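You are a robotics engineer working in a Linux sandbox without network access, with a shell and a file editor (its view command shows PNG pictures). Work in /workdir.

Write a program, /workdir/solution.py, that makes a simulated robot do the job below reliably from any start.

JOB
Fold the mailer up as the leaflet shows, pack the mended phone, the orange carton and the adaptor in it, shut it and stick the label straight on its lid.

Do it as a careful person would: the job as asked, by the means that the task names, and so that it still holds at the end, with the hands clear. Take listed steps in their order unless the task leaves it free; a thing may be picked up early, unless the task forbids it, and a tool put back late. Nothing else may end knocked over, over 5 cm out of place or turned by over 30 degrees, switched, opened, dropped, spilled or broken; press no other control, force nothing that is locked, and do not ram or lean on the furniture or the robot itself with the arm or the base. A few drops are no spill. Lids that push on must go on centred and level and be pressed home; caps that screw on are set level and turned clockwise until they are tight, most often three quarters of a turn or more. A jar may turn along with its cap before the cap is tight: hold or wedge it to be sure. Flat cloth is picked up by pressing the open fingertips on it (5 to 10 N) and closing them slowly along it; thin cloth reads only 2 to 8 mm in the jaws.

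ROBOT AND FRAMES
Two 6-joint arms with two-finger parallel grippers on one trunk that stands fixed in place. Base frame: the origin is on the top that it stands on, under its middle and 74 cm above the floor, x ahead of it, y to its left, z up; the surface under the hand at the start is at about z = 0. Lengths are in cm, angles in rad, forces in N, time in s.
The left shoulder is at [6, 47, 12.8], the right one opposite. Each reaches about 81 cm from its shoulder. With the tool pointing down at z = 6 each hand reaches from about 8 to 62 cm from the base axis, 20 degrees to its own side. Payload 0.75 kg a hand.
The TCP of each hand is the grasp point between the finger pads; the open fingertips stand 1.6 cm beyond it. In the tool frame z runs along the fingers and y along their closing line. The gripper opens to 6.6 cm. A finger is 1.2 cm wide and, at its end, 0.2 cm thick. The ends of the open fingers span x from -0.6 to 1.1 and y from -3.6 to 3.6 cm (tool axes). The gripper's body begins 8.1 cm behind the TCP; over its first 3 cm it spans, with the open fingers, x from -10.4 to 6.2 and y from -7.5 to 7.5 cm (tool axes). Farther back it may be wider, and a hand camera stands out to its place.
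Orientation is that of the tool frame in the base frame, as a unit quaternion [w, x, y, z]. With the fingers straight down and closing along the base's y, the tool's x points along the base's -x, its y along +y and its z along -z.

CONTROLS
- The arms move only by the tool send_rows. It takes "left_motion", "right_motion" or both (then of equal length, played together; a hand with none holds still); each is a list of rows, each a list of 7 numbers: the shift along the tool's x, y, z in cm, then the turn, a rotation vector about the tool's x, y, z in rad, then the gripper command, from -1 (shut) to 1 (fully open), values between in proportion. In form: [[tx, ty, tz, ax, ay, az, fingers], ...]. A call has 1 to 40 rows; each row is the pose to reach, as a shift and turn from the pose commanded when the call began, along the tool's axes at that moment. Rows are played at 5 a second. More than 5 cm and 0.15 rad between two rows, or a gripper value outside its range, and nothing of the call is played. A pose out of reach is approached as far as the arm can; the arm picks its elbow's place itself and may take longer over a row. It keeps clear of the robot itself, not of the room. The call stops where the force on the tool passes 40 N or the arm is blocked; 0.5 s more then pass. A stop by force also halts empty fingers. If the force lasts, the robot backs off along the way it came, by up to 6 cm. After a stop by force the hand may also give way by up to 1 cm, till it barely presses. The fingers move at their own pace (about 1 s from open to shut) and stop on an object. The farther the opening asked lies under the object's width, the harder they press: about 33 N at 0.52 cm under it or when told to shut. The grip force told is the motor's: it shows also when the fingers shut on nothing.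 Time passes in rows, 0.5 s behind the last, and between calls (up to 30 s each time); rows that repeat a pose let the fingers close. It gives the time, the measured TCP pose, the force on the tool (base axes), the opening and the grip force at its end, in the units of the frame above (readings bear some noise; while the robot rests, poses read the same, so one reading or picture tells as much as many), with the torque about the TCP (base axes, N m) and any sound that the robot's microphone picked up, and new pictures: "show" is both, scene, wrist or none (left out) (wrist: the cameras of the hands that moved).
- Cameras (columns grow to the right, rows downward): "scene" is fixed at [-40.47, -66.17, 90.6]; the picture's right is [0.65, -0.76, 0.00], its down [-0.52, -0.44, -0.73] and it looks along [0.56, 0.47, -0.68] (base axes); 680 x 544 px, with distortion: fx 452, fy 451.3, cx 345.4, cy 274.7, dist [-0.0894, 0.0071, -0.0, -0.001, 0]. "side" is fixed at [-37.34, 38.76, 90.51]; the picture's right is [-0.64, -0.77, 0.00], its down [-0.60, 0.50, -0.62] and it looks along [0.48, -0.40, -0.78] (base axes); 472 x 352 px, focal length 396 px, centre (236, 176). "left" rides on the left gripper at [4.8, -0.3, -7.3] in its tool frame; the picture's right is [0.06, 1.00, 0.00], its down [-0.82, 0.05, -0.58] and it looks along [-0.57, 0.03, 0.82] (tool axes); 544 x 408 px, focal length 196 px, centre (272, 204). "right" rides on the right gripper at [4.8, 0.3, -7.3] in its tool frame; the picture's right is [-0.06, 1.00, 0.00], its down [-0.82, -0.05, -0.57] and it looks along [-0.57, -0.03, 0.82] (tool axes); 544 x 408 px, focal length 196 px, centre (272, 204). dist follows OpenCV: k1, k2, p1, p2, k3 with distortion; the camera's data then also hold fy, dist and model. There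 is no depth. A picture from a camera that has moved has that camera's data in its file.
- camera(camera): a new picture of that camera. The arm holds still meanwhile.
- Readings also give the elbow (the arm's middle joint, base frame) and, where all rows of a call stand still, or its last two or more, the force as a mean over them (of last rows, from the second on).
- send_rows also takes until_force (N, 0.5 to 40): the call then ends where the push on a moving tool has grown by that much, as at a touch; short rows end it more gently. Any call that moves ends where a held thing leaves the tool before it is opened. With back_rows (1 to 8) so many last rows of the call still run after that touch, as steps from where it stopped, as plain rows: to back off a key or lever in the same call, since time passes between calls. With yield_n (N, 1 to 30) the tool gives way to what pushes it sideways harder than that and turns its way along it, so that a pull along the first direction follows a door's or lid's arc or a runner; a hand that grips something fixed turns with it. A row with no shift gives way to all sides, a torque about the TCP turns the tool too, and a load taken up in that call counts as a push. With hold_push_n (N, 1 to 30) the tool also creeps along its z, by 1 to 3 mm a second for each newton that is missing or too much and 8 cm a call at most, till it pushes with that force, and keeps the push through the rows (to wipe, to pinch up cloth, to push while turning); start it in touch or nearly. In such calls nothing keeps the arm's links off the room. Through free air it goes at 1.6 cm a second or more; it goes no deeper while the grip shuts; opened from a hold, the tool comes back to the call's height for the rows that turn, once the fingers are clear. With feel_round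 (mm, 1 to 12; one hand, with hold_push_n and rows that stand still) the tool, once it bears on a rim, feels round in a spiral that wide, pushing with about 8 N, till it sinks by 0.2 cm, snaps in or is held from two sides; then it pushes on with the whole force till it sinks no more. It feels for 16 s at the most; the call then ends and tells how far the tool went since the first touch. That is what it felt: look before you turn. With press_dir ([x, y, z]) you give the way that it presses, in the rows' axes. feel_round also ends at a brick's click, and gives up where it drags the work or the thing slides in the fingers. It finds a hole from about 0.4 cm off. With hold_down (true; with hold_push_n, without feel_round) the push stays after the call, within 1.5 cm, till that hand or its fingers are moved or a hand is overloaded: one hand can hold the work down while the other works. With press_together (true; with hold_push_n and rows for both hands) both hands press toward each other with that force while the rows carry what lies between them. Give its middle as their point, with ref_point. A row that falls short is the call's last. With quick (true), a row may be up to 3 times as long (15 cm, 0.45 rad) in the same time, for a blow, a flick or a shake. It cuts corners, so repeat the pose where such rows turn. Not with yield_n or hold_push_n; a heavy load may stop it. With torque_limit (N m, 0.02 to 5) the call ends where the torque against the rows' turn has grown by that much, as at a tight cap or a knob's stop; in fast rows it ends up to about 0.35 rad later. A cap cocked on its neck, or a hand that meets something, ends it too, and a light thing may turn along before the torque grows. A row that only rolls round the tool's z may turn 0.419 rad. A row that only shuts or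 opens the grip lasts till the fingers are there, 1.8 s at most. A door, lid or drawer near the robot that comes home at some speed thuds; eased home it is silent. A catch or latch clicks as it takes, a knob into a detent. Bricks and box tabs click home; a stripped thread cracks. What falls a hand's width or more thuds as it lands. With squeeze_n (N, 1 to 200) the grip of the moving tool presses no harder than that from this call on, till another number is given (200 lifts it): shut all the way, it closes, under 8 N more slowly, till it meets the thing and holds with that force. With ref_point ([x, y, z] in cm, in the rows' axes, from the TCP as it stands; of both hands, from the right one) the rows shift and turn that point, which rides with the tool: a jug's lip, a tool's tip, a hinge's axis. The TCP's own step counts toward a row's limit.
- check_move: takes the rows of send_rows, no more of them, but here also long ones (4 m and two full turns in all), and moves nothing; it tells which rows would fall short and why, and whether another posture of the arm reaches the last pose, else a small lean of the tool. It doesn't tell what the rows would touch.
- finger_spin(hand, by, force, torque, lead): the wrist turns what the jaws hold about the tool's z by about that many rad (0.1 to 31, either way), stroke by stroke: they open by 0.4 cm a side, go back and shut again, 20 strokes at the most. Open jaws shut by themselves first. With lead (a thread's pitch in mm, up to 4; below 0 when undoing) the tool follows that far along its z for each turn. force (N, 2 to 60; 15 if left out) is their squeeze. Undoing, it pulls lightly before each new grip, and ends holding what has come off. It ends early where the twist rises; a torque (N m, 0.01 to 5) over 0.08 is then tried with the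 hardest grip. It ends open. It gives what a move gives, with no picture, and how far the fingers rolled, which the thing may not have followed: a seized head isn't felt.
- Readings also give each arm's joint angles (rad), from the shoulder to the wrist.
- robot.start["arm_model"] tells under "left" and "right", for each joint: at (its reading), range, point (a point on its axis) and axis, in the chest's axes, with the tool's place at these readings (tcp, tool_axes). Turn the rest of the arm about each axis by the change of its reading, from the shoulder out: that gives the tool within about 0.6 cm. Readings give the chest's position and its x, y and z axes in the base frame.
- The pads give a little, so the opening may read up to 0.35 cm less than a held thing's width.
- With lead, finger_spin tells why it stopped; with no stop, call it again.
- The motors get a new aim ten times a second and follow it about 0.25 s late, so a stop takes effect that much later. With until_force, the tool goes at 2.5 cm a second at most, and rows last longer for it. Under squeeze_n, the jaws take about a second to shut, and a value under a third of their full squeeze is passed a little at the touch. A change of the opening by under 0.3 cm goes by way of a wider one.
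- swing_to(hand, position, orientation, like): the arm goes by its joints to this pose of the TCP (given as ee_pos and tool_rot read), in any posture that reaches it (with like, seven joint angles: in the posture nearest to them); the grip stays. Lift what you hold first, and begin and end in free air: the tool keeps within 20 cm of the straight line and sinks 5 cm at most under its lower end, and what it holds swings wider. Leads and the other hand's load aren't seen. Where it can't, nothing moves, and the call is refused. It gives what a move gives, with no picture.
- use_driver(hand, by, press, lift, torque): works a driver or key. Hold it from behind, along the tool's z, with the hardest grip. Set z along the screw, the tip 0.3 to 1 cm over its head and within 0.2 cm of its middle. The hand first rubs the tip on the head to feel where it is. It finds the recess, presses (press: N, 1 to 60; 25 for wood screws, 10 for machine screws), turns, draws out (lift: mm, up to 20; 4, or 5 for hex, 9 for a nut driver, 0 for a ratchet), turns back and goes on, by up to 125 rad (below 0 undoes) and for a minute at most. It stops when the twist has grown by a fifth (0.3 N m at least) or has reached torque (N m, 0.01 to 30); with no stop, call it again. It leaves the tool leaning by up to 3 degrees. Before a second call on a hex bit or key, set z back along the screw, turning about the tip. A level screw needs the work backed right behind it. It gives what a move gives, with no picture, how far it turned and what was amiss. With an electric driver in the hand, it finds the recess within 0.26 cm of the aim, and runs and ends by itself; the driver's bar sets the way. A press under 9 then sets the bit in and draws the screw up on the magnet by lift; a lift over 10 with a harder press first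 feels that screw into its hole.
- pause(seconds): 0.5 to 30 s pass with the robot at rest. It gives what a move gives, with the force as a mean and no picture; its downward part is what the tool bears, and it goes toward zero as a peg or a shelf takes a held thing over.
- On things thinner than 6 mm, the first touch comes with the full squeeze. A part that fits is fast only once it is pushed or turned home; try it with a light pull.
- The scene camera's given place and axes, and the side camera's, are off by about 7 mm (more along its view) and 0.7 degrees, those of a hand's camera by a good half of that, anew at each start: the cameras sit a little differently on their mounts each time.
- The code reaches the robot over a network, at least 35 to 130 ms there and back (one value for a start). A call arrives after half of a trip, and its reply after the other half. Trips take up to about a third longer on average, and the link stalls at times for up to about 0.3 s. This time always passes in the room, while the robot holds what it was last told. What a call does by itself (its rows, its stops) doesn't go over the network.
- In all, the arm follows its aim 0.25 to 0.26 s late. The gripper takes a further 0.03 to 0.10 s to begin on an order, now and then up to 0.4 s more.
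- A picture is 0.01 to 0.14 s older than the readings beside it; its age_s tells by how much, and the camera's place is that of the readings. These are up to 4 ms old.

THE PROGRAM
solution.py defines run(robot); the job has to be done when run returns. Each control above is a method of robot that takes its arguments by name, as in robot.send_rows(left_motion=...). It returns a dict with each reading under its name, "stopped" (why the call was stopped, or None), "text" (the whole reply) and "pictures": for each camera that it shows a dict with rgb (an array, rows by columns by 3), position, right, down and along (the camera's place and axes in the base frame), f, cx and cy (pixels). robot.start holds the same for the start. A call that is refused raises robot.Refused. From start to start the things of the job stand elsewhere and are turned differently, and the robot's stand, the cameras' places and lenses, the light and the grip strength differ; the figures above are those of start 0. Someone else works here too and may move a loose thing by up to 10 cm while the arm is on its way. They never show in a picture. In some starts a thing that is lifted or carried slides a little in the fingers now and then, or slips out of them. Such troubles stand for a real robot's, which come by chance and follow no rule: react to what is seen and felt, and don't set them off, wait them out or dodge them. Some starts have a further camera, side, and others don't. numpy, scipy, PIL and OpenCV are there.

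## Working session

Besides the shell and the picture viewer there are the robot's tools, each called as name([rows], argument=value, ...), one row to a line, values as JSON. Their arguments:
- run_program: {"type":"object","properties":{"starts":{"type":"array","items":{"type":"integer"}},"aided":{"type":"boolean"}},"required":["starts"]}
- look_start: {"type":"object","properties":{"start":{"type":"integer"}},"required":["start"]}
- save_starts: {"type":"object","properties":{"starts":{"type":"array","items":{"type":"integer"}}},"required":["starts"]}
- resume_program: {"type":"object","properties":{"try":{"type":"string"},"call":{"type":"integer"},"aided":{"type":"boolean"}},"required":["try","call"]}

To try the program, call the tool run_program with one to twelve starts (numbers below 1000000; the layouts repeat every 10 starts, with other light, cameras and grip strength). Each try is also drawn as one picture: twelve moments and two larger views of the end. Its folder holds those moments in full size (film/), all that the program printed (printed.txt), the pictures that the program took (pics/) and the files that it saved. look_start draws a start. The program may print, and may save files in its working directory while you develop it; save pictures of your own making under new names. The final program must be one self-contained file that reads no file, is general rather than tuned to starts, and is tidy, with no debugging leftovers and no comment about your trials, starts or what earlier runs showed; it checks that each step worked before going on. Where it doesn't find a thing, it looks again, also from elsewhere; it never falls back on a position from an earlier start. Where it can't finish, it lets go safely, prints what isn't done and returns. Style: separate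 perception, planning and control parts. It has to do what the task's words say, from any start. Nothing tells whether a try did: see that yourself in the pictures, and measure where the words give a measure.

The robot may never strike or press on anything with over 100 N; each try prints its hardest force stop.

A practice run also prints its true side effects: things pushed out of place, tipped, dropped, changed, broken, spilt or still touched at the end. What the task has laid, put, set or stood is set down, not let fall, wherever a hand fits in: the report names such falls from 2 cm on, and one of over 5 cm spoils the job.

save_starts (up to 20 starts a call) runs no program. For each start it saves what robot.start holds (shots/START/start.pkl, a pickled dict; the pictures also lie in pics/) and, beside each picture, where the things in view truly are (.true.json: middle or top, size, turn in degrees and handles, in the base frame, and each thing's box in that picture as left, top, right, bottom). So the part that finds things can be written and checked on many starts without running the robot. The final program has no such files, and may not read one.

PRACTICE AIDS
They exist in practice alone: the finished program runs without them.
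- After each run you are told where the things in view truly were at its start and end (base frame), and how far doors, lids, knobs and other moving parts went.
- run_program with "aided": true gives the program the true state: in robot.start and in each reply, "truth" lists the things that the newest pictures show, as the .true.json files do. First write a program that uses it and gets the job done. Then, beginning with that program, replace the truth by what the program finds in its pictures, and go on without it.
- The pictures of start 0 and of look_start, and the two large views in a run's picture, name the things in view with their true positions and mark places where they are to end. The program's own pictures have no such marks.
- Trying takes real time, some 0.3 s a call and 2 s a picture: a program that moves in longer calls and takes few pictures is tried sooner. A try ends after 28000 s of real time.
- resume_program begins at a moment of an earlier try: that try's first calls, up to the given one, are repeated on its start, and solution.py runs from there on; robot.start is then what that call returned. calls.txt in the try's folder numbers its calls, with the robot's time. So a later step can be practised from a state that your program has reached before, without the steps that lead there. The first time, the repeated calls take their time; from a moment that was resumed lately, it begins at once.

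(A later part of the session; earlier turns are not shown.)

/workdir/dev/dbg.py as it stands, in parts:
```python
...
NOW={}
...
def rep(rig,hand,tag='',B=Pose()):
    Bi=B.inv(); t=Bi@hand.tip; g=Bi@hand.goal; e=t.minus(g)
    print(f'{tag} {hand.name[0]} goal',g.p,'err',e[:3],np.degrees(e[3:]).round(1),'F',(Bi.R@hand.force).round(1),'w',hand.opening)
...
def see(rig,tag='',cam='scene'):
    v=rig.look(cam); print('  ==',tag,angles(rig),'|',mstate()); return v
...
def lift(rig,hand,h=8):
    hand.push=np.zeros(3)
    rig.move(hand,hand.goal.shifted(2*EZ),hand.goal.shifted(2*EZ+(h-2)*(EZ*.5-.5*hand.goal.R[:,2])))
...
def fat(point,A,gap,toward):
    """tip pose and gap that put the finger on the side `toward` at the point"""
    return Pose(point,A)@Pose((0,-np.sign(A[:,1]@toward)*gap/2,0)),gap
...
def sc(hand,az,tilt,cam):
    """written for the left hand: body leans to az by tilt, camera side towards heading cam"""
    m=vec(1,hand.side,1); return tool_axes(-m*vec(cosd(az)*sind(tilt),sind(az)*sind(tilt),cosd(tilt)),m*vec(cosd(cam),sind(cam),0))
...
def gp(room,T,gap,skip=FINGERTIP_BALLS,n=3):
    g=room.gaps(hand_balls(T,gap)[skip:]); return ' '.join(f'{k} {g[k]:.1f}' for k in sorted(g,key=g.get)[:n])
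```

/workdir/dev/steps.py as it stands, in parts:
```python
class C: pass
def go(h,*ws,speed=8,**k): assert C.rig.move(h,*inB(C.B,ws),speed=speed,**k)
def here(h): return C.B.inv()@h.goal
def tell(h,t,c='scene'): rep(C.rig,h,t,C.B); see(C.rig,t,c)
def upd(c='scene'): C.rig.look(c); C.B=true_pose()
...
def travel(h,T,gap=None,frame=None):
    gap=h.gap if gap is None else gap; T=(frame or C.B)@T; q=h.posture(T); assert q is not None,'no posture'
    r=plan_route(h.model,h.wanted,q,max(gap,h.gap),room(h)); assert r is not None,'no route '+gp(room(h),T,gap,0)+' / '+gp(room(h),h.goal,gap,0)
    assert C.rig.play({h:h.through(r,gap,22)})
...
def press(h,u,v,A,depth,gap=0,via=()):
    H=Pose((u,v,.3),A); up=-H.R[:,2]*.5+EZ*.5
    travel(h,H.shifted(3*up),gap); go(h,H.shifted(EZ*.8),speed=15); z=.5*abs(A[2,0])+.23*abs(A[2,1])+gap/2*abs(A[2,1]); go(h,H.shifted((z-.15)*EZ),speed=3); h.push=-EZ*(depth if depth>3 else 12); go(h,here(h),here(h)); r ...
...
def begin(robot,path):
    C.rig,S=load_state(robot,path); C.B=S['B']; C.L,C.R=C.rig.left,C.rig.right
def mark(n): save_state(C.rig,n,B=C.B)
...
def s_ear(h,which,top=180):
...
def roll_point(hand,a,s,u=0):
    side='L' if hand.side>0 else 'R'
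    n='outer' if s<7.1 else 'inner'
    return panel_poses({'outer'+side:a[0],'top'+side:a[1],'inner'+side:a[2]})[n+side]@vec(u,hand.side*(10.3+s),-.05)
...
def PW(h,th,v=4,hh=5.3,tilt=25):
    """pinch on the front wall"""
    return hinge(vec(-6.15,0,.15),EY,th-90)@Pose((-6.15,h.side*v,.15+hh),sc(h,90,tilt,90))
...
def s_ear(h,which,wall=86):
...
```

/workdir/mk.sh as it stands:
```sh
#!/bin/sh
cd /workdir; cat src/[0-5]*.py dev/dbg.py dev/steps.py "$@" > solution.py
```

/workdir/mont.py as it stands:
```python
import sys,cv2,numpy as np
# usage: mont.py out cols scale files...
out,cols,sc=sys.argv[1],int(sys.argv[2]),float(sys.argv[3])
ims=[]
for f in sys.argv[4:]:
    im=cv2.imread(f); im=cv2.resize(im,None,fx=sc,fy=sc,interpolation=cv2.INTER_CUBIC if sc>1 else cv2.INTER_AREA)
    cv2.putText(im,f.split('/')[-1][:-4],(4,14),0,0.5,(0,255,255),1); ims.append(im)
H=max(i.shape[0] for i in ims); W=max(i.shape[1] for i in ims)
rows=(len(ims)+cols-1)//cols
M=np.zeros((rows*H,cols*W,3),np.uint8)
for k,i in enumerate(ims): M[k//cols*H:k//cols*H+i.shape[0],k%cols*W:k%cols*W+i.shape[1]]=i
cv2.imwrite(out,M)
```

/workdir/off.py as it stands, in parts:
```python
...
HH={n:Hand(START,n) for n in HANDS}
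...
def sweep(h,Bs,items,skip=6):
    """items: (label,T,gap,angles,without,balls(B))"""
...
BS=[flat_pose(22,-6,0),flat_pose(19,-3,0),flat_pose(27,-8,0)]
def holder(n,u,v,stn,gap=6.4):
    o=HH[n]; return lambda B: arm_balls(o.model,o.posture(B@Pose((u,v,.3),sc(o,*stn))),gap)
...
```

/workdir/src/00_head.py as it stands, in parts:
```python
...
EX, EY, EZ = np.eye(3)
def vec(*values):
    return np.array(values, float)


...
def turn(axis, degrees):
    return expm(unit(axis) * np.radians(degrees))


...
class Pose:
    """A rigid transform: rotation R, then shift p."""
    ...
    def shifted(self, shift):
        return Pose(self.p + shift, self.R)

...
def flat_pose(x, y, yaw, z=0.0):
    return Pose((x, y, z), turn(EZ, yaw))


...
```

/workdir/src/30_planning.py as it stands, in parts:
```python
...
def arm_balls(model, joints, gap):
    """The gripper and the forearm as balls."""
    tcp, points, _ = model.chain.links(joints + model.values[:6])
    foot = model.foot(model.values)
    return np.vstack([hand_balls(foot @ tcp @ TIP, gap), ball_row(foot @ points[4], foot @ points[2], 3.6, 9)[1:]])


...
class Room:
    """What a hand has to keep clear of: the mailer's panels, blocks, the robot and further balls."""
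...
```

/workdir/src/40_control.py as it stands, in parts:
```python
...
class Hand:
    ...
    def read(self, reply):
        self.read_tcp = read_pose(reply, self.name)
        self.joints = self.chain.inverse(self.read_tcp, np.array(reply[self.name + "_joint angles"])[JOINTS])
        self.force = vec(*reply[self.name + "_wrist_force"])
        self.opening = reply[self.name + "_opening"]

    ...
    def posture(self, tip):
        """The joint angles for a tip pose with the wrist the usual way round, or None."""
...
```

```bash
cd /workdir; cat > /tmp/a.py <<'E'
exec(open('off.py').read())
L,R=HH['left'],HH['right']
B=flat_pose(27,-7.2,1)
ang=dict(front=84,back=84,frontearR=-57,backearR=-55)
lb=holder('left',0,4.5,(160,15,0),0)(B)
rm=Room({},B,ang,[lb],without=['base'])
for u,v,s in ((-2,-5,(100,15,0)),(-2,-7.5,(100,25,0)),(-2,-8,(90,30,0)),(-2,-7,(90,35,0)),(-1,-8,(90,30,20))):
    T=B@Pose((u,v,.4),sc(R,*s)); print(u,v,s,gp(rm,T,0,8),R.posture(T))
E
python /tmp/a.py
```

```text
-2 -5 (100, 15, 0) robot -1.7 front 1.8 frontearR 2.4 [ 1.02  0.2   2.09  0.17  0.62 -2.26]
-2 -7.5 (100, 25, 0) front 1.7 frontearR 1.9 outerR 2.1 [ 0.93  0.1   2.3   0.53  0.4  -2.67]
-2 -8 (90, 30, 0) outerR 1.9 table 2.2 front 2.2 None
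-2 -7 (90, 35, 0) outerR 1.8 table 1.9 front 2.2 [0.82 0.12 2.36 1.16 0.45 2.92]
-1 -8 (90, 30, 20) outerR 1.8 table 2.1 wingR 2.2 [ 0.81  0.12  2.31  0.87  0.48 -2.78]
```

```bash
cd /workdir; cat >> dev/steps.py <<'E'
def slide(h,u,v,A,force=12):
    h.push=np.zeros(3); H=Pose((u,v,.3),A); z=.5*abs(A[2,0])+.23*abs(A[2,1])
    go(h,here(h).shifted(EZ*.4),H.shifted((z+.3)*EZ)); go(h,H.shifted((z-.15)*EZ),speed=3); h.push=-EZ*force; go(h,here(h),here(h)); rep(C.rig,h,'hold',C.B)
E
cat > dev/e32.py <<'E'
def run(robot):
    begin(robot,'052_start2/state_a.pkl'); L,R=C.L,C.R
    press(R,-2,-7.5,sc(R,100,25,0),8); lift(C.rig,L,5); travel(L,Pose((2,24,16),sc(L,90,40,90))); slide(R,-2,-4,sc(R,100,20,0)); upd(); mark('b')
    s_ear(L,'back'); upd(); s_ear(L,'front'); upd(); mark('c')
E
./mk.sh dev/e32.py
```

```text
(no output)
```

resume_program(try="052_start2", call=127, aided=true)

```text
start 2: the program ran to its end; ended at 284 s after 33 calls; force stops 0; side effects: send box is still touched; picture: runs/053_start2/film.png
truly, at the start (base frame, cm): mailer middle [19.9, -4.8, 0.2], turned -102.0 degrees; mended phone middle [6.2, 21.9, 0.8], turned -108.0 degrees; mailer inside top [20.3, -4.9, 0.3], turned -102.0 degrees; orange carton middle [6.2, 33.3, 0.8], turned -110.0 degrees; adaptor middle [27.7, 23.9, 1.1], turned -108.0 degrees; label middle [24.0, -46.6, 7.5], turned -78.0 degrees; mailer lid middle [38.7, -8.9, 0.2], turned to -0.0 degrees (shut 90.0, open 0.0); mailer back wall middle [29.4, -6.9, 0.2], turned to -0.0 degrees (shut 90.0, open 0.0); mailer right lid wing middle [36.2, -20.5, 0.2], turned to 0.0 degrees (shut 90.0, open 0.0); mailer right back ear middle [26.6, -19.3, 0.2], turned to 0.0 degrees (shut 90.0, open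 0.0); mailer tuck flap middle [47.7, -10.9, 0.2], turned to -0.0 degrees (shut 90.0, open 0.0); mailer left lid wing middle [41.3, 2.6, 0.2], turned to 0.0 degrees (shut 90.0, open 0.0); mailer left inner wall middle [24.6, 16.3, 0.2], turned to 0.0 degrees (shut 90.0, open 0.0); mailer right outer wall middle [17.0, -18.4, 0.2], turned to 0.0 degrees (shut 90.0, open 0.0); mailer left back ear middle [32.0, 5.6, 0.2], turned to 0.0 degrees (shut 90.0, open 0.0); mailer left wall top middle [23.7, 12.5, 0.2], turned to 0.0 degrees (shut 90.0, open 0.0)
truly, at the end (base frame, cm): mailer middle [27.1, -7.7, 0.2], turned -90.0 degrees; mended phone middle [6.2, 21.9, 0.8], turned -108.0 degrees; mailer inside top [27.5, -7.7, 0.3], turned -90.0 degrees; orange carton middle [6.2, 33.3, 0.8], turned -110.0 degrees; adaptor middle [27.7, 23.9, 1.1], turned -108.0 degrees; label middle [24.0, -46.6, 7.5], turned -78.0 degrees; mailer left front ear middle [23.3, 2.3, 3.9], turned to 88.9 degrees (shut 90.0, open 0.0); mailer front wall middle [20.6, -7.7, 3.7], turned to 83.7 degrees (shut 90.0, open 0.0); mailer left outer wall middle [27.0, 6.2, 0.2], turned to 0.0 degrees (shut 90.0, open 0.0); mailer left back ear middle [30.9, 2.4, 3.9], turned to 89.3 degrees (shut 90.0, open 0.0); mailer left wall top middle [27.0, 10.1, 0.2], turned to 0.0 degrees (shut 90.0, open 0.0); mailer right outer wall middle [27.2, -21.6, 0.2], turned to 0.1 degrees (shut 90.0, open 0.0); mailer right front ear middle [18.4, -19.2, 3.3], turned to -57.8 degrees (shut 90.0, open 0.0); mailer back wall middle [33.7, -7.6, 3.7], turned to 83.3 degrees (shut 90.0, open 0.0); mailer left inner wall middle [27.0, 13.9, 0.2], turned to -0.0 degrees (shut 90.0, open 0.0); mailer left lid wing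 middle [34.4, 4.2, 13.2], turned to 7.8 degrees (shut 90.0, open 0.0)
truly, parts that move: mailer lid turns from 90 (shut) to 0 (open) degrees: -0 at the start, -0.4 to 0.3 on the way, -0.3 at the end; mailer back wall turns from 90 (shut) to 0 (open) degrees: -0 at the start, -0 to 91.5 on the way, 83.3 at the end; mailer right lid wing turns from 90 (shut) to 0 (open) degrees: 0 at the start, 0 to 0.1 on the way, 0.1 at the end; mailer right back ear turns from 90 (shut) to 0 (open) degrees: 0 at the start, -102 to 0 on the way, -51.8 at the end; mailer tuck flap turns from 90 (shut) to 0 (open) degrees: -0 at the start, -0 to -0 on the way, -0 at the end; mailer left lid wing turns from 90 (shut) to 0 (open) degrees: 0 at the start, 0 to 7.9 on the way, 7.8 at the end; mailer left inner wall turns from 90 (shut) to 0 (open) degrees: 0 at the start, 0 to 0 on the way, -0 at the end; mailer right outer wall turns from 90 (shut) to 0 (open) degrees: 0 at the start, 0 to 0.1 on the way, 0.1 at the end
hold r goal [-2.   -7.5   0.28] err [-0.12 -0.18 -0.11] [-0.6 -0.3  1.1] F [1.1 2.8 8.2] w 0.0
hold r goal [-2.   -4.    0.26] err [-0.05 -0.1  -0.15] [-0.6 -0.3  0.4] F [ 3.8  6.8 12.1] w 0.0
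STATE b call 137 clock 241.9 real 89
ear 105 l goal [2.08 9.39 3.44] err [0.47 0.02 0.06] [ 0.1 -0.2  0.6] F [-3.1  7.7  3.2] w 0.0
  == ear 105 back=83 backearR=-56? wingL=8 backearL=105 front=84 frontearR=-56 | mailer [26.9, -7.4, 0.2] 1.0 tilt 0
rest l goal [ 4.78 15.97  5.15] err [ 0.15  0.08 -0.03] [0.1 0.3 0. ] F [ 8.5 -6.6 -4.9] w 0.0
  == rest back=83 backearR=-52 wingL=8 backearL=57 front=84 frontearR=-56 | mailer [26.9, -7.4, 0.2] 1.0 tilt 0
ear 170 l goal [5.05 5.87 3.23] err [-0.49  0.18  0.24] [ 1.4  0.2 -1.6] F [-11.   27.9   7.7] w 0.0
  == ear 170 back=83 backearR=-52? wingL=8 backearL=160 front=84 frontearR=-59 | mailer [27.1, -7.7, 0.2] 0.0 tilt 0
rest l goal [ 0.93 12.86  5.86] err [ 0.08 -0.   -0.1 ] [ 0.2 -0.1 -0.1] F [  3.1 -10.1  -6.1] w 0.0
  == rest back=83 backearR=-52? wingL=8 backearL=89 front=84 frontearR=-59 | mailer [27.1, -7.7, 0.2] 0.0 tilt 0
ear 170 l goal [-4.88  5.9   3.25] err [ 0.32 -0.09  0.08] [-0.3 -0.1  0. ] F [-4.7 10.7  0.4] w 0.0
  == ear 170 back=83 backearR=-52 wingL=8? backearL=89 front=84 frontearL=160 frontearR=-58 | mailer [27.1, -7.7, 0.2] 0.0 tilt 0
rest l goal [-2.61 12.84  6.2 ] err [0.08 0.   0.  ] [-0.2  0.1 -0. ] F [ 5.  -9.6 -4.2] w 0.0
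  == rest back=83 backearR=-52? wingL=8 backearL=89 front=84 frontearL=89 frontearR=-58 | mailer [27.1, -7.7, 0.2] 0.0 tilt 0
STATE c call 160 clock 284.2 real 169
```

```bash
cd /workdir; cat >> dev/steps.py <<'E'
ROLL=[(10,0,13.7,35,30,4,1),(25,4,13.2,35,30,4,1),(45,6,12.8,35,30,4,1),(60,8,12.6,35,30,4,1),(75,10,12.5,35,30,4,1),(90,12,12.5,35,25,4,1),(91,20,12.5,35,20,4,1),(91,28,12.4,33,15,4,1),(91,34,12.3,28,10,2,1),(91,39,12.3,20,0,0,1),
      (91,44,12.3,10,0,0,-1),(90,48,12.3,0,0,2,-1),(90,52,12.3,0,0,6.4,-1),(90,62,12.3,0,0,5.2,-1),(90,72,12.3,0,0,3.6,-1),(90,82,12.3,0,0,2.4,-1),(90,90,12.3,0,0,1.3,-1)]
def roll_pose(h,o,a,s,t,cam,g,f,u=-1.2): return fat(roll_point(h,(o,a,a),s,u),turn(EY,-5)@sc(h,90,t,cam),g,f*h.side*EY)
def under_pose(h,v,z,u=-1.2): return fat(vec(u,h.side*v,z),turn(EY,-5)@sc(h,90,35,30),4,h.side*EY)
E
cat > /tmp/a.py <<'E'
exec(open('off.py').read())
L,R=HH['left'],HH['right']
ang=dict(front=90,back=84,frontearR=-57,backearR=-55,frontearL=89,backearL=89)
hb=lambda B: arm_balls(R.model,R.posture(B@PW(R,90)),0)
items=[('under',*under_pose(L,26.5,.4),ang,['innerL'],hb)]
for r in ROLL: items.append((str(r),*roll_pose(L,*r),{**ang,'outerL':r[0],'topL':r[1],'innerL':r[1]},['innerL'],hb))
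sweep(L,BS,items)
sweep(R,BS,[('pw',PW(R,90),0,ang,['front'],None),('pw',PW(R,90,2),0,ang,['front'],None)])
E
python /tmp/a.py
```

```text
under [-0.44 25.02  1.51] -- -- 0.06 | table 1.2 front 6.2 lid 7.0
(10, 0, 13.7, 35, 30, 4, 1) [-0.44 22.35  3.44] 0.23 0.21 0.30 | table 3.1 topL 5.5 outerL 6.3
(25, 4, 13.2, 35, 30, 4, 1) [-0.44 20.5   7.37] 0.32 0.31 0.38 | topL 5.8 outerL 6.3 table 7.0
(45, 6, 12.8, 35, 30, 4, 1) [-0.44 17.17 10.91] 0.41 0.39 0.47 | topL 4.7 outerL 5.7 wingL 5.8
(60, 8, 12.6, 35, 30, 4, 1) [-0.44 13.99 12.66] 0.45 0.43 0.51 | topL 4.1 outerL 4.3 wingL 5.5
(75, 10, 12.5, 35, 30, 4, 1) [-0.44 10.51 13.51] 0.48 0.45 0.54 | outerL 4.4 wingL 5.1 topL 5.3
(90, 12, 12.5, 35, 25, 4, 1) [-0.58  6.9  13.44] 0.49 0.45 0.56 | wingL 4.3 topL 5.0 tuck 5.2
(91, 20, 12.5, 35, 20, 4, 1) [-0.73  5.42 12.73] 0.48 0.43 0.55 | wingL 3.8 lid 4.2 topL 4.3
(91, 28, 12.4, 33, 15, 4, 1) [-0.86  4.45 11.63] 0.50 0.45 0.57 | wingL 3.4 lid 3.5 tuck 3.6
(91, 34, 12.3, 28, 10, 2, 1) [-1.09  4.77 10.1 ] 0.57 0.52 0.64 | wingL 3.4 topL 3.4 lid 3.5
(91, 39, 12.3, 20, 0, 0, 1) [-1.2   5.35  8.84] 0.72 0.67 0.79 | robot 2.1 topL 3.5 lid 3.5
(91, 44, 12.3, 10, 0, 0, -1) [-1.2   5.19  8.02] 0.82 0.90 0.70 | robot 0.4 topL 3.5 lid 3.5
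(90, 48, 12.3, 0, 0, 2, -1) [-1.2   6.28  7.45] 0.73 0.85 0.61 | robot 0.6 topL 1.8 outerL 2.8
(90, 52, 12.3, 0, 0, 6.4, -1) [-1.2   8.53  6.79] 0.80 0.91 0.68 | topL 1.9 outerL 1.9 robot 2.5
(90, 62, 12.3, 0, 0, 5.2, -1) [-1.2   8.44  5.23] 0.78 0.89 0.66 | topL 0.5 outerL 0.6 frontearL 1.4
(90, 72, 12.3, 0, 0, 3.6, -1) [-1.2   8.63  3.94] 0.77 0.88 0.65 | topL -0.1 outerL -0.1 frontearL 0.3
(90, 82, 12.3, 0, 0, 2.4, -1) [-1.2   9.37  3.08] 0.78 0.89 0.67 | outerL 0.1 topL 0.3 frontearL 0.3
(90, 90, 12.3, 0, 0, 1.3, -1) [-1.2  10.05  2.75] 0.79 0.90 0.68 | topL 0.1 outerL 0.2 frontearL 0.4
pw [-6.15 -4.    5.45] 0.42 0.42 0.47 | frontearR 2.9 wingR 5.9 lid 5.9
pw [-6.15 -2.    5.45] 0.43 0.43 0.47 | frontearR 3.7 lid 5.9 wingR 6.0
```

```bash
cd /workdir; cat > /tmp/a.py <<'E'
exec(open('off.py').read())
np.set_printoptions(precision=2,suppress=True)
for n in HH:
  h=HH[n]
  for stn in ((90,35,30),(90,35,45),(90,30,30),(90,25,20),(80,35,30),(70,35,30),(90,45,180),(90,35,180),(90,25,0)):
    T,g=fat(vec(-1.2,h.side*26,.4),sc(h,*stn),4,h.side*EY)
    print(n,stn,[h.posture(B@T) for B in (BS if n=='left' else [flat_pose(22,5,0),flat_pose(24,-2,0)])])
E
python /tmp/a.py
```

```text
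left (90, 35, 30) [array([ 0.81, -0.06,  2.55,  1.18,  0.44, -2.93]), array([ 0.81, -0.18,  2.69,  1.21,  0.43, -2.97]), array([ 0.73,  0.07,  2.37,  1.08,  0.51, -2.89])]
left (90, 35, 45) [array([ 0.79, -0.05,  2.55,  1.18,  0.45, -2.71]), array([ 0.79, -0.17,  2.69,  1.21,  0.45, -2.75]), array([ 0.71,  0.08,  2.37,  1.08,  0.52, -2.66])]
left (90, 30, 30) [array([ 0.86, -0.05,  2.5 ,  0.89,  0.44, -2.59]), array([ 0.87, -0.18,  2.64,  0.91,  0.42, -2.61]), array([ 0.77,  0.08,  2.32,  0.83,  0.51, -2.6 ])]
left (90, 25, 20) [array([ 0.91, -0.04,  2.45,  0.62,  0.46, -2.43]), array([ 0.94, -0.17,  2.59,  0.63,  0.44, -2.42]), array([ 0.82,  0.09,  2.28,  0.6 ,  0.53, -2.49])]
left (80, 35, 30) [array([ 0.75, -0.01,  2.49,  1.08,  0.58, -2.88]), array([ 0.74, -0.13,  2.64,  1.12,  0.57, -2.93]), array([ 0.68,  0.12,  2.31,  1.  ,  0.64, -2.84])]
left (70, 35, 30) [array([ 0.71,  0.05,  2.42,  0.99,  0.7 , -2.8 ]), array([ 0.7 , -0.07,  2.57,  1.02,  0.68, -2.85]), array([ 0.65,  0.18,  2.23,  0.91,  0.76, -2.76])]
left (90, 45, 180) [array([ 0.72, -0.04,  2.65,  1.65,  0.57, -0.78]), array([ 0.7 , -0.16,  2.79,  1.67,  0.58, -0.82]), array([ 0.65,  0.09,  2.47,  1.51,  0.6 , -0.68])]
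left (90, 35, 180) [array([ 0.82, -0.07,  2.56,  1.18,  0.44, -0.22]), array([ 0.83, -0.19,  2.7 ,  1.21,  0.43, -0.25]), array([ 0.74,  0.07,  2.38,  1.08,  0.5 , -0.19])]
left (90, 25, 0) [array([ 0.93, -0.05,  2.46,  0.61,  0.45, -2.73]), array([ 0.96, -0.18,  2.6 ,  0.62,  0.43, -2.71]), array([ 0.84,  0.08,  2.29,  0.6 ,  0.52, -2.8 ])]
right (90, 35, 30) [array([ 0.78, -0.08,  2.57,  1.17,  0.46, -2.96]), None]
right (90, 35, 45) [array([ 0.76, -0.07,  2.57,  1.17,  0.47, -2.73]), array([ 0.42, -0.13,  2.64,  1.06,  0.64, -2.92])]
right (90, 30, 30) [array([ 0.83, -0.07,  2.52,  0.9 ,  0.45, -2.63]), array([ 0.51, -0.16,  2.62,  0.89,  0.6 , -2.89])]
right (90, 25, 20) [array([ 0.89, -0.07,  2.47,  0.63,  0.47, -2.47]), array([ 0.6 , -0.16,  2.58,  0.69,  0.58, -2.79])]
right (80, 35, 30) [array([ 0.72, -0.03,  2.51,  1.08,  0.59, -2.9 ]), None]
right (70, 35, 30) [array([ 0.68,  0.03,  2.44,  0.98,  0.71, -2.82]), array([ 0.39, -0.02,  2.51,  0.88,  0.84, -2.99])]
right (90, 45, 180) [array([ 0.68, -0.05,  2.67,  1.63,  0.58, -0.79]), array([ 0.29, -0.1 ,  2.72,  1.32,  0.77, -0.83])]
right (90, 35, 180) [array([ 0.79, -0.09,  2.58,  1.18,  0.45, -0.25]), array([ 0.45, -0.16,  2.67,  1.06,  0.63, -0.44])]
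right (90, 25, 0) [array([ 0.91, -0.08,  2.49,  0.63,  0.46, -2.76]), None]
```

```bash
cd /workdir; cat >> dev/steps.py <<'E'
ROLL=[(10,0,13.7,30,30,4,1),(25,4,13.2,30,30,4,1),(45,6,12.8,32,30,4,1),(60,8,12.6,35,30,4,1),(75,10,12.5,35,30,4,1),(90,12,12.5,35,25,4,1),(91,20,12.5,35,20,4,1),(91,28,12.4,33,15,4,1),(91,34,12.3,28,10,2,1),(91,39,12.3,20,0,0,1),
      (91,44,12.3,10,0,0,-1),(90,48,12.3,0,0,2,-1),(90,52,12.3,0,0,6.4,-1),(90,62,12.3,0,0,5.2,-1),(90,72,12.3,0,0,3.6,-1),(90,82,12.3,0,0,2.4,-1),(90,90,12.3,0,0,1.3,-1)]
def roll_pose(h,o,a,s,t,cam,g,f,u=-1.2): return fat(roll_point(h,(o,a,a),s,u),turn(EY,-5*min(o/90,1))@sc(h,90,t,cam),g,f*h.side*EY)
def under_pose(h,v,z,u=-1.2): return fat(vec(u,h.side*v,z),sc(h,90,30,30),4,h.side*EY)
E
cat > dev/e33.py <<'E'
def run(robot):
    begin(robot,'053_start2/state_c.pkl'); L,R=C.L,C.R
    press(L,-1,14,sc(L,90,30,30),8); lift(C.rig,R,4)
    th=NOW['front'][0]; W=lambda th,hh=5.3: PW(R,th,6,hh)
    travel(R,W(th,9),3); go(R,W(th)); go(R,(W(th),0),W(th),W(th)); lift(C.rig,L,3); upd()
    go(L,under_pose(L,26.5,4)); go(R,W(th).shifted(vec(.5,0,3.2))); tell(R,'lifted')
    go(L,under_pose(L,26,.3),under_pose(L,24,.3)); go(R,W(90)); R.push=vec(1,0,-10); go(R,W(90),W(90)); upd(); tell(L,'under'); mark('a')
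    for r in (ROLL[:3],ROLL[3:6],ROLL[6:8],ROLL[8:11],ROLL[11:13]):
        go(L,*[roll_pose(L,*w) for w in r]); tell(L,str(r[-1]),'left'); see(C.rig)
    mark('b')
    for w in ROLL[13:]:
        go(L,roll_pose(L,*w),speed=4); tell(L,str(w),'left')
    mark('c')
    go(L,(here(L),0),speed=4); tell(L,'shut','left'); tell(L,'shut'); mark('d')
E
./mk.sh dev/e33.py
```

```text
(no output)
```

resume_program(try="053_start2", call=160, aided=true)

```text
start 2: the program crashed; ended at 320 s after 36 calls; force stops 1, the hardest at 45 N; side effects: send box front is still touched; send box left side is still touched; send box left roll is still touched; send box left inner is still touched; picture: runs/054_start2/film.png
truly, at the start (base frame, cm): mailer middle [19.9, -4.8, 0.2], turned -102.0 degrees; mended phone middle [6.2, 21.9, 0.8], turned -108.0 degrees; mailer inside top [20.3, -4.9, 0.3], turned -102.0 degrees; orange carton middle [6.2, 33.3, 0.8], turned -110.0 degrees; adaptor middle [27.7, 23.9, 1.1], turned -108.0 degrees; label middle [24.0, -46.6, 7.5], turned -78.0 degrees; mailer lid middle [38.7, -8.9, 0.2], turned to -0.0 degrees (shut 90.0, open 0.0); mailer back wall middle [29.4, -6.9, 0.2], turned to -0.0 degrees (shut 90.0, open 0.0); mailer right lid wing middle [36.2, -20.5, 0.2], turned to 0.0 degrees (shut 90.0, open 0.0); mailer right back ear middle [26.6, -19.3, 0.2], turned to 0.0 degrees (shut 90.0, open 0.0); mailer tuck flap middle [47.7, -10.9, 0.2], turned to -0.0 degrees (shut 90.0, open 0.0); mailer left lid wing middle [41.3, 2.6, 0.2], turned to 0.0 degrees (shut 90.0, open 0.0); mailer left inner wall middle [24.6, 16.3, 0.2], turned to 0.0 degrees (shut 90.0, open 0.0); mailer right outer wall middle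 [17.0, -18.4, 0.2], turned to 0.0 degrees (shut 90.0, open 0.0); mailer left back ear middle [32.0, 5.6, 0.2], turned to 0.0 degrees (shut 90.0, open 0.0); mailer left wall top middle [23.7, 12.5, 0.2], turned to 0.0 degrees (shut 90.0, open 0.0)
truly, at the end (base frame, cm): mailer middle [27.4, -8.1, 0.2], turned -89.0 degrees; mended phone middle [6.2, 21.9, 0.8], turned -108.0 degrees; mailer inside top [27.8, -8.1, 0.3], turned -89.0 degrees; orange carton middle [6.2, 33.3, 0.8], turned -110.0 degrees; adaptor middle [27.7, 23.9, 1.1], turned -108.0 degrees; label middle [24.0, -46.6, 7.5], turned -78.0 degrees; mailer left wall top middle [27.3, 1.9, 7.4], turned to 63.9 degrees (shut 90.0, open 0.0); mailer left inner wall middle [27.4, -1.9, 7.3], turned to 29.3 degrees (shut 90.0, open 0.0); mailer left outer wall middle [27.3, 2.2, 3.7], turned to 90.5 degrees (shut 90.0, open 0.0); mailer left front ear middle [23.8, 1.7, 3.7], turned to 94.8 degrees (shut 90.0, open 0.0); mailer right front ear middle [18.9, -19.6, 3.5], turned to -57.8 degrees (shut 90.0, open 0.0); mailer front wall middle [21.2, -8.1, 3.7], turned to 87.8 degrees (shut 90.0, open 0.0); mailer left back ear middle [31.2, 1.9, 3.9], turned to 91.1 degrees (shut 90.0, open 0.0); mailer left lid wing middle [34.8, 3.9, 13.2], turned to 7.8 degrees (shut 90.0, open 0.0); mailer right outer wall middle [27.6, -22.0, 0.2], turned to 0.4 degrees (shut 90.0, open 0.0); mailer back wall middle [34.0, -8.0, 3.7], turned to 82.7 degrees (shut 90.0, open 0.0)
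truly, parts that move: mailer lid turns from 90 (shut) to 0 (open) degrees: -0 at the start, -0.4 to -0 on the way, -0.3 at the end; mailer back wall turns from 90 (shut) to 0 (open) degrees: -0 at the start, -0 to 83.6 on the way, 82.7 at the end; mailer right lid wing turns from 90 (shut) to 0 (open) degrees: 0 at the start, 0 to 0.1 on the way, 0.1 at the end; mailer right back ear turns from 90 (shut) to 0 (open) degrees: 0 at the start, -55.5 to 0 on the way, -51.8 at the end; mailer tuck flap turns from 90 (shut) to 0 (open) degrees: -0 at the start, -0 to -0 on the way, -0 at the end; mailer left lid wing turns from 90 (shut) to 0 (open) degrees: 0 at the start, 0 to 7.9 on the way, 7.8 at the end; mailer left inner wall turns from 90 (shut) to 0 (open) degrees: 0 at the start, 0 to 34.8 on the way, 29.3 at the end; mailer right outer wall turns from 90 (shut) to 0 (open) degrees: 0 at the start, 0 to 0.5 on the way, 0.4 at the end
7.4, -8.0, 0.4] 1.0 tilt 2
(91, 28, 12.4, 33, 15, 4, 1) l goal [-0.86  4.45 11.63] err [0.31 0.06 0.25] [-0.1  0.1  0.3] F [-4.2 12.6 -0.8] w 4.07
  == (91, 28, 12.4, 33, 15, 4, 1) back=71? backearR=-52? wingL=8 innerL=14 backearL=94 topL=39 outerL=90 front=90 frontearL=90 frontearR=-58 | mailer [27.4, -8.1, 0.4] 0.0 tilt 2
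  ==  back=71? backearR=-52? wingL=8 innerL=14 backearL=94 topL=39 outerL=90 front=90 frontearL=90 frontearR=-58 | mailer [27.4, -8.1, 0.4] 0.0 tilt 2
(91, 44, 12.3, 10, 0, 0, -1) l goal [-1.2   5.19  8.02] err [ 0.33 -0.17  0.4 ] [-0.9 -0.1  0.3] F [-3.3 11.   1.2] w 0.0
  == (91, 44, 12.3, 10, 0, 0, -1) back=76 backearR=-52? wingL=8? innerL=16 backearL=93 topL=67 outerL=88 front=90 frontearL=89 frontearR=-58 | mailer [27.4, -8.1, 0.3] 1.0 tilt 2
  ==  back=76 backearR=-52? wingL=8? innerL=16 backearL=93 topL=67 outerL=88 front=90 frontearL=89 frontearR=-58 | mailer [27.4, -8.1, 0.3] 1.0 tilt 2
(90, 52, 12.3, 0, 0, 6.4, -1) l goal [-1.2   8.53  6.79] err [-0.18 -0.46  0.63] [-0.9 -0.4 -0.3] F [  5.5 -16.5   3.4] w 6.42
  == (90, 52, 12.3, 0, 0, 6.4, -1) back=76 backearR=-52? wingL=8 innerL=35 backearL=87 topL=64 outerL=83 front=90 frontearL=89 frontearR=-58 | mailer [27.4, -8.1, 0.3] 1.0 tilt 2
  ==  back=76 backearR=-52? wingL=8 innerL=35 backearL=87 topL=64 outerL=83 front=90 frontearL=89 frontearR=-58 | mailer [27.4, -8.1, 0.3] 1.0 tilt 2
STATE b call 193 clock 316.9 real 207
(90, 62, 12.3, 0, 0, 5.2, -1) l goal [-1.2   8.44  5.23] err [-0.01 -0.64  1.85] [-2.  -1.2 -0.4] F [ 1.1 -5.1 24.4] w 5.24
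  == (90, 62, 12.3, 0, 0, 5.2, -1) back=83 backearR=-52? wingL=8 innerL=31 backearL=89 topL=64 outerL=89 front=88 frontearL=89? frontearR=-58 | mailer [27.4, -8.1, 0.2] 1.0 tilt 0
   >> call 196 stopped in row 2 (left hand): the force on the tool passed its limit at 45 N (the readings are from after the stop); the commanded pose is now the measured one
Traceback (most recent call last):
  File "solution.py", line 1139, in run
    go(L,roll_pose(L,*w),speed=4); tell(L,str(w),'left')
    ~~^^^^^^^^^^^^^^^^^^^^^^^^^^^
  File "solution.py", line 978, in go
    def go(h,*ws,speed=8,**k): assert C.rig.move(h,*inB(C.B,ws),speed=speed,**k)
                                      ~~~~~~~~~~^^^^^^^^^^^^^^^^^^^^^^^^^^^^^^^^
AssertionError
```

```bash
cd /workdir; cut -c1-230 runs/054_start2/printed.txt | head -24; ls runs/054_start2/pics/*.png | tail -16; python mont.py pics/a.png 2 1 $(ls runs/054_start2/pics/*left.png | tail -4)
```

```text
hold l goal [-1.   14.    0.36] err [ 0.04  0.04 -0.08] [ 0.6 -0.9 -2. ] F [-1.9  0.9 11.5] w 0.0
lifted r goal [-6.69 -6.    8.55] err [-0.01  0.12 -0.  ] [ 0.  -0.1  0.4] F [-0.4  1.  -8.6] w 0.25
  == lifted back=74 backearR=-52? wingL=8? backearL=89 front=68 frontearL=89 frontearR=-58 | mailer [27.5, -7.6, 2.5] 1.0 tilt 11
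under l goal [-0.21 22.76  1.19] err [ 0.22 -0.12  0.16] [ 0.1 -0.3 -0.1] F [-4.4  7.   2.1] w 4.07
  == under back=71 backearR=-52? wingL=8? innerL=3 backearL=89 topL=3 outerL=4 front=91 frontearL=89 frontearR=-58 | mailer [27.4, -8.0, 0.5] 1.0 tilt 3
STATE a call 178 clock 306.1 real 168
(45, 6, 12.8, 32, 30, 4, 1) l goal [-0.36 17.13 10.79] err [0.16 0.15 0.01] [-0.1 -0.   0.3] F [-4.7  8.7 -1.9] w 4.07
  == (45, 6, 12.8, 32, 30, 4, 1) back=71? backearR=-52? wingL=8 innerL=8 backearL=89 topL=9 outerL=42 front=91 frontearL=89 frontearR=-58 | mailer [27.4, -8.0, 0.4] 0.0 tilt 2
  ==  back=71? backearR=-52? wingL=8 innerL=8 backearL=89 topL=9 outerL=42 front=91 frontearL=89 frontearR=-58 | mailer [27.4, -8.0, 0.4] 0.0 tilt 2
(90, 12, 12.5, 35, 25, 4, 1) l goal [-0.58  6.9  13.44] err [ 0.16  0.18 -0.12] [0.3 0.1 0.1] F [-5.6 11.3 -2.1] w 4.08
  == (90, 12, 12.5, 35, 25, 4, 1) back=71? backearR=-52? wingL=8 innerL=10 backearL=91 topL=12 outerL=90 front=90 frontearL=90 frontearR=-58 | mailer [27.4, -8.0, 0.4] 1.0 tilt 2
  ==  back=71? backearR=-52? wingL=8 innerL=10 backearL=91 topL=12 outerL=90 front=90 frontearL=90 frontearR=-58 | mailer [27.4, -8.0, 0.4] 1.0 tilt 2
(91, 28, 12.4, 33, 15, 4, 1) l goal [-0.86  4.45 11.63] err [0.31 0.06 0.25] [-0.1  0.1  0.3] F [-4.2 12.6 -0.8] w 4.07
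  == (91, 28, 12.4, 33, 15, 4, 1) back=71? backearR=-52? wingL=8 innerL=14 backearL=94 topL=39 outerL=90 front=90 frontearL=90 frontearR=-58 | mailer [27.4, -8.1, 0.4] 0.0 tilt 2
  ==  back=71? backearR=-52? wingL=8 innerL=14 backearL=94 topL=39 outerL=90 front=90 frontearL=90 frontearR=-58 | mailer [27.4, -8.1, 0.4] 0.0 tilt 2
(91, 44, 12.3, 10, 0, 0, -1) l goal [-1.2   5.19  8.02] err [ 0.33 -0.17  0.4 ] [-0.9 -0.1  0.3] F [-3.3 11.   1.2] w 0.0
  == (91, 44, 12.3, 10, 0, 0, -1) back=76 backearR=-52? wingL=8? innerL=16 backearL=93 topL=67 outerL=88 front=90 frontearL=89 frontearR=-58 | mailer [27.4, -8.1, 0.3] 1.0 tilt 2
  ==  back=76 backearR=-52? wingL=8? innerL=16 backearL=93 topL=67 outerL=88 front=90 frontearL=89 frontearR=-58 | mailer [27.4, -8.1, 0.3] 1.0 tilt 2
(90, 52, 12.3, 0, 0, 6.4, -1) l goal [-1.2   8.53  6.79] err [-0.18 -0.46  0.63] [-0.9 -0.4 -0.3] F [  5.5 -16.5   3.4] w 6.42
  == (90, 52, 12.3, 0, 0, 6.4, -1) back=76 backearR=-52? wingL=8 innerL=35 backearL=87 topL=64 outerL=83 front=90 frontearL=89 frontearR=-58 | mailer [27.4, -8.1, 0.3] 1.0 tilt 2
  ==  back=76 backearR=-52? wingL=8 innerL=35 backearL=87 topL=64 outerL=83 front=90 frontearL=89 frontearR=-58 | mailer [27.4, -8.1, 0.3] 1.0 tilt 2
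STATE b call 193 clock 316.9 real 207
(90, 62, 12.3, 0, 0, 5.2, -1) l goal [-1.2   8.44  5.23] err [-0.01 -0.64  1.85] [-2.  -1.2 -0.4] F [ 1.1 -5.1 24.4] w 5.24
  == (90, 62, 12.3, 0, 0, 5.2, -1) back=83 backearR=-52? wingL=8 innerL=31 backearL=89 topL=64 outerL=89 front=88 frontearL=89? frontearR=-58 | mailer [27.4, -8.1, 0.2] 1.0 tilt 0
runs/054_start2/pics/202_scene.png
runs/054_start2/pics/212_scene.png
runs/054_start2/pics/215_scene.png
runs/054_start2/pics/219_scene.png
runs/054_start2/pics/220_scene.png
runs/054_start2/pics/222_left.png
runs/054_start2/pics/223_scene.png
runs/054_start2/pics/225_left.png
runs/054_start2/pics/226_scene.png
runs/054_start2/pics/228_left.png
runs/054_start2/pics/229_scene.png
runs/054_start2/pics/231_left.png
runs/054_start2/pics/232_scene.png
runs/054_start2/pics/234_left.png
runs/054_start2/pics/235_scene.png
runs/054_start2/pics/237_left.png
```

View /workdir/pics/a.png

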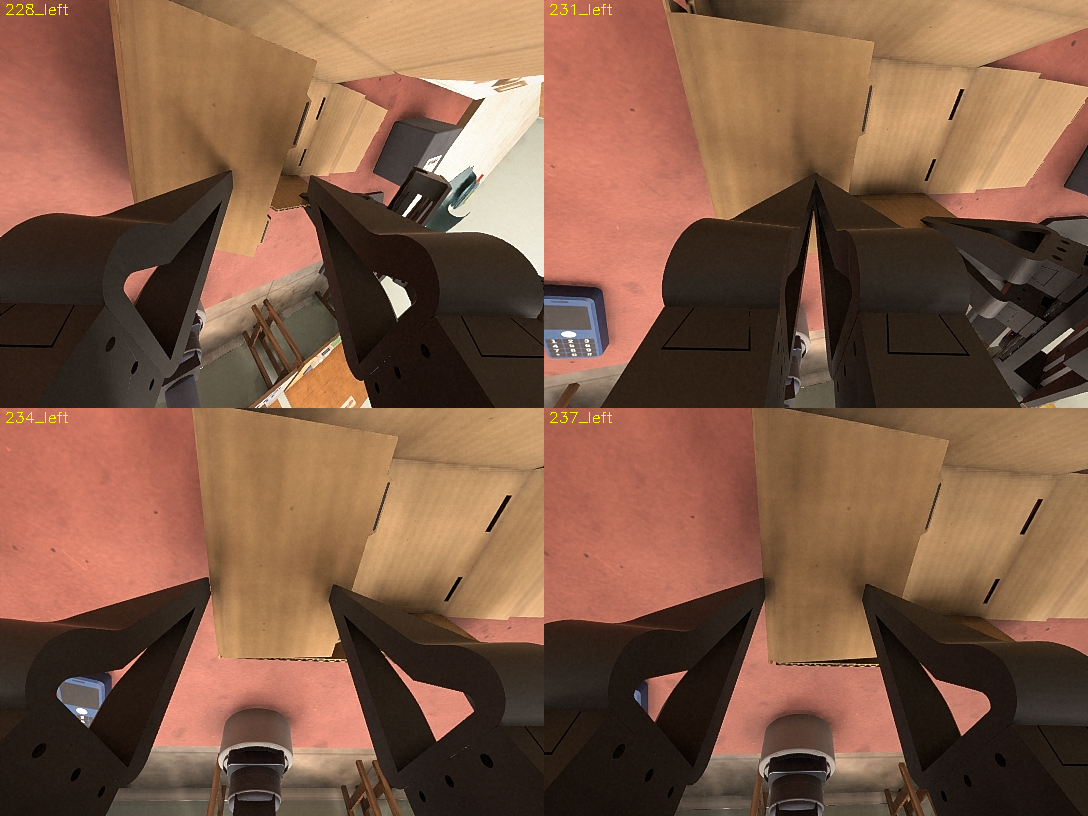

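```bash
cd /workdir; cat >> dev/steps.py <<'E'
STRADDLE=[(6.2,7.5,6.6),(6.2,5.5,6.6),(6.4,4.3,5.2),(7.3,3.4,3.6),(8.5,2.8,2.2),(9.5,2.5,1.1)]
def straddle_pose(h,v,z,g,u=-1.2): return fat(vec(u,h.side*v,z),turn(EY,-5)@sc(h,90,0,0),g,-h.side*EY)
E
cat > dev/e33.py <<'E'
def run(robot):
    begin(robot,'054_start2/state_b.pkl'); L,R=C.L,C.R
    go(L,straddle_pose(L,5.6,8,6.6))
    for w in STRADDLE:
        go(L,straddle_pose(L,*w),speed=4); tell(L,str(w),'left')
    mark('c')
    go(L,(here(L),0),here(L),here(L),speed=4); tell(L,'shut','left'); tell(L,'shut'); 
    go(L,(here(L),4),here(L).shifted(9*EZ)); tell(L,'open','left'); tell(L,'open');  mark('d')
E
./mk.sh dev/e33.py
```

```text
(no output)
```

resume_program(try="054_start2", call=193, aided=true)

```text
start 2: the program ran to its end; ended at 331 s after 19 calls; force stops 0; side effects: send box front is still touched; picture: runs/055_start2/film.png
truly, at the start (base frame, cm): mailer middle [19.9, -4.8, 0.2], turned -102.0 degrees; mended phone middle [6.2, 21.9, 0.8], turned -108.0 degrees; mailer inside top [20.3, -4.9, 0.3], turned -102.0 degrees; orange carton middle [6.2, 33.3, 0.8], turned -110.0 degrees; adaptor middle [27.7, 23.9, 1.1], turned -108.0 degrees; label middle [24.0, -46.6, 7.5], turned -78.0 degrees; mailer lid middle [38.7, -8.9, 0.2], turned to -0.0 degrees (shut 90.0, open 0.0); mailer back wall middle [29.4, -6.9, 0.2], turned to -0.0 degrees (shut 90.0, open 0.0); mailer right lid wing middle [36.2, -20.5, 0.2], turned to 0.0 degrees (shut 90.0, open 0.0); mailer right back ear middle [26.6, -19.3, 0.2], turned to 0.0 degrees (shut 90.0, open 0.0); mailer tuck flap middle [47.7, -10.9, 0.2], turned to -0.0 degrees (shut 90.0, open 0.0); mailer left lid wing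 middle [41.3, 2.6, 0.2], turned to 0.0 degrees (shut 90.0, open 0.0); mailer left inner wall middle [24.6, 16.3, 0.2], turned to 0.0 degrees (shut 90.0, open 0.0); mailer right outer wall middle [17.0, -18.4, 0.2], turned to 0.0 degrees (shut 90.0, open 0.0); mailer left back ear middle [32.0, 5.6, 0.2], turned to 0.0 degrees (shut 90.0, open 0.0); mailer left wall top middle [23.7, 12.5, 0.2], turned to 0.0 degrees (shut 90.0, open 0.0)
truly, at the end (base frame, cm): mailer middle [27.4, -8.1, 0.2], turned -89.0 degrees; mended phone middle [6.2, 21.9, 0.8], turned -108.0 degrees; mailer inside top [27.8, -8.1, 0.3], turned -89.0 degrees; orange carton middle [6.2, 33.3, 0.8], turned -110.0 degrees; adaptor middle [27.7, 23.9, 1.1], turned -108.0 degrees; label middle [24.0, -46.6, 7.5], turned -78.0 degrees; mailer left inner wall middle [27.3, 4.0, 8.4], turned to 69.3 degrees (shut 90.0, open 0.0); mailer right front ear middle [19.0, -19.6, 3.5], turned to -57.8 degrees (shut 90.0, open 0.0); mailer front wall middle [21.2, -8.2, 3.7], turned to 88.5 degrees (shut 90.0, open 0.0); mailer left wall top middle [27.3, 6.8, 6.0], turned to 24.0 degrees (shut 90.0, open 0.0); mailer left lid wing middle [34.9, 3.8, 13.2], turned to 7.7 degrees (shut 90.0, open 0.0); mailer left front ear middle [23.9, 1.9, 3.6], turned to 88.9 degrees (shut 90.0, open 0.0); mailer left back ear middle [31.2, 2.1, 3.9], turned to 87.4 degrees (shut 90.0, open 0.0); mailer left outer wall middle [27.3, 4.5, 2.9], turned to 50.9 degrees (shut 90.0, open 0.0); mailer right outer wall middle [27.6, -22.0, 0.2], turned to 0.3 degrees (shut 90.0, open 0.0); mailer lid middle [35.3, -8.0, 13.2], turned to -0.2 degrees (shut 90.0, open 0.0)
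truly, parts that move: mailer lid turns from 90 (shut) to 0 (open) degrees: -0 at the start, -0.3 to -0 on the way, -0.2 at the end; mailer back wall turns from 90 (shut) to 0 (open) degrees: -0 at the start, -0 to 83.3 on the way, 82.8 at the end; mailer right lid wing turns from 90 (shut) to 0 (open) degrees: 0 at the start, 0 to 0 on the way, 0 at the end; mailer right back ear turns from 90 (shut) to 0 (open) degrees: 0 at the start, -51.8 to 0 on the way, -51.8 at the end; mailer tuck flap turns from 90 (shut) to 0 (open) degrees: -0 at the start, -0 to -0 on the way, -0 at the end; mailer left lid wing turns from 90 (shut) to 0 (open) degrees: 0 at the start, 0 to 7.8 on the way, 7.7 at the end; mailer left inner wall turns from 90 (shut) to 0 (open) degrees: 0 at the start, 0 to 122.7 on the way, 69.3 at the end; mailer right outer wall turns from 90 (shut) to 0 (open) degrees: 0 at the start, 0 to 0.5 on the way, 0.3 at the end
frontearR=-58 | mailer [27.4, -8.1, 0.3] 1.0 tilt 2
(6.2, 5.5, 6.6) l goal [-1.2  9.5  5.5] err [-0.16 -0.91  1.1 ] [-2.  -0.6 -0.2] F [ 2.8 -8.  13.6] w 6.48
  == (6.2, 5.5, 6.6) back=77 backearR=-52? wingL=8 innerL=76 backearL=95 topL=33 outerL=82 front=90 frontearL=89 frontearR=-58 | mailer [27.4, -8.1, 0.3] 1.0 tilt 1
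(6.4, 4.3, 5.2) l goal [-1.2  9.   4.3] err [-0.08 -1.25  1.64] [-2.7 -1.1 -0.5] F [-1.   1.6 12.1] w 5.45
  == (6.4, 4.3, 5.2) back=79 backearR=-52? wingL=8 innerL=86 backearL=110 topL=24 outerL=90 front=89 frontearL=90 frontearR=-58 | mailer [27.4, -8.0, 0.2] 1.0 tilt 1
(7.3, 3.4, 3.6) l goal [-1.2  9.1  3.4] err [-0.05 -1.22  2.44] [-2.9 -1.2 -0.1] F [ 1.5 -6.6 29.5] w 4.85
  == (7.3, 3.4, 3.6) back=79 backearR=-52? wingL=8 innerL=106 backearL=106 topL=6 outerL=91 front=89 frontearL=105 frontearR=-58 | mailer [27.4, -8.1, 0.2] 1.0 tilt 1
(8.5, 2.8, 2.2) l goal [-1.2  9.6  2.8] err [-0.04 -1.39  3.12] [-4.3 -1.6 -0.1] F [ 1.8 -9.6 20.2] w 4.2
  == (8.5, 2.8, 2.2) back=79 backearR=-52? wingL=8 innerL=112 backearL=103 topL=2 outerL=90 front=89 frontearL=97 frontearR=-58 | mailer [27.4, -8.1, 0.2] 1.0 tilt 1
(9.5, 2.5, 1.1) l goal [-1.2  10.05  2.5 ] err [-0.05 -1.61  3.43] [-4.9 -1.8 -0.2] F [  2.2 -10.8  23. ] w 3.95
  == (9.5, 2.5, 1.1) back=80 backearR=-52? wingL=8 innerL=115 backearL=99 outerL=89 front=89 frontearL=90 frontearR=-58 | mailer [27.4, -8.1, 0.2] 1.0 tilt 1
STATE c call 206 clock 324.9 real 100
shut l goal [-1.2  10.05  2.5 ] err [ 0.28 -0.15  1.33] [-1.5 -0.8 -0.3] F [-0.6  1.8  4.5] w 0.84
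  == shut back=83 backearR=-52? wingL=8 innerL=122 backearL=90 topL=57 outerL=90 front=88 frontearL=90 frontearR=-58 | mailer [27.4, -8.1, 0.2] 1.0 tilt 0
shut l goal [-1.2  10.05  2.5 ] err [ 0.28 -0.15  1.33] [-1.5 -0.8 -0.3] F [-0.6  1.8  4.5] w 0.84
  == shut back=83 backearR=-52? wingL=8 innerL=122 backearL=90 topL=57 outerL=90 front=88 frontearL=90 frontearR=-58 | mailer [27.4, -8.1, 0.2] 1.0 tilt 0
open l goal [-1.2  10.05 11.5 ] err [0.01 0.01 0.08] [-0.2 -0.2 -0.2] F [ 0.1 -1.4 -6.3] w 3.97
  == open back=83? backearR=-52? wingL=8 innerL=69 backearL=87 topL=24 outerL=51 front=88 frontearL=89 frontearR=-58 | mailer [27.4, -8.1, 0.2] 1.0 tilt 0
open l goal [-1.2  10.05 11.5 ] err [0.01 0.01 0.08] [-0.2 -0.2 -0.2] F [ 0.1 -1.4 -6.3] w 3.97
  == open back=83? backearR=-52? wingL=8 innerL=69 backearL=87 topL=24 outerL=51 front=88 frontearL=89 frontearR=-58 | mailer [27.4, -8.1, 0.2] 1.0 tilt 0
STATE d call 212 clock 331.2 real 118
```

```bash
cd /workdir; ls runs/055_start2/pics/*.png; python mont.py pics/a.png 3 0.8 $(ls runs/055_start2/pics/*left.png | tail -7|head -6)
```

```text
runs/055_start2/pics/238_scene.png
runs/055_start2/pics/241_left.png
runs/055_start2/pics/243_left.png
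runs/055_start2/pics/245_left.png
runs/055_start2/pics/247_left.png
runs/055_start2/pics/249_left.png
runs/055_start2/pics/251_left.png
runs/055_start2/pics/253_left.png
runs/055_start2/pics/254_scene.png
runs/055_start2/pics/256_left.png
runs/055_start2/pics/257_scene.png
```

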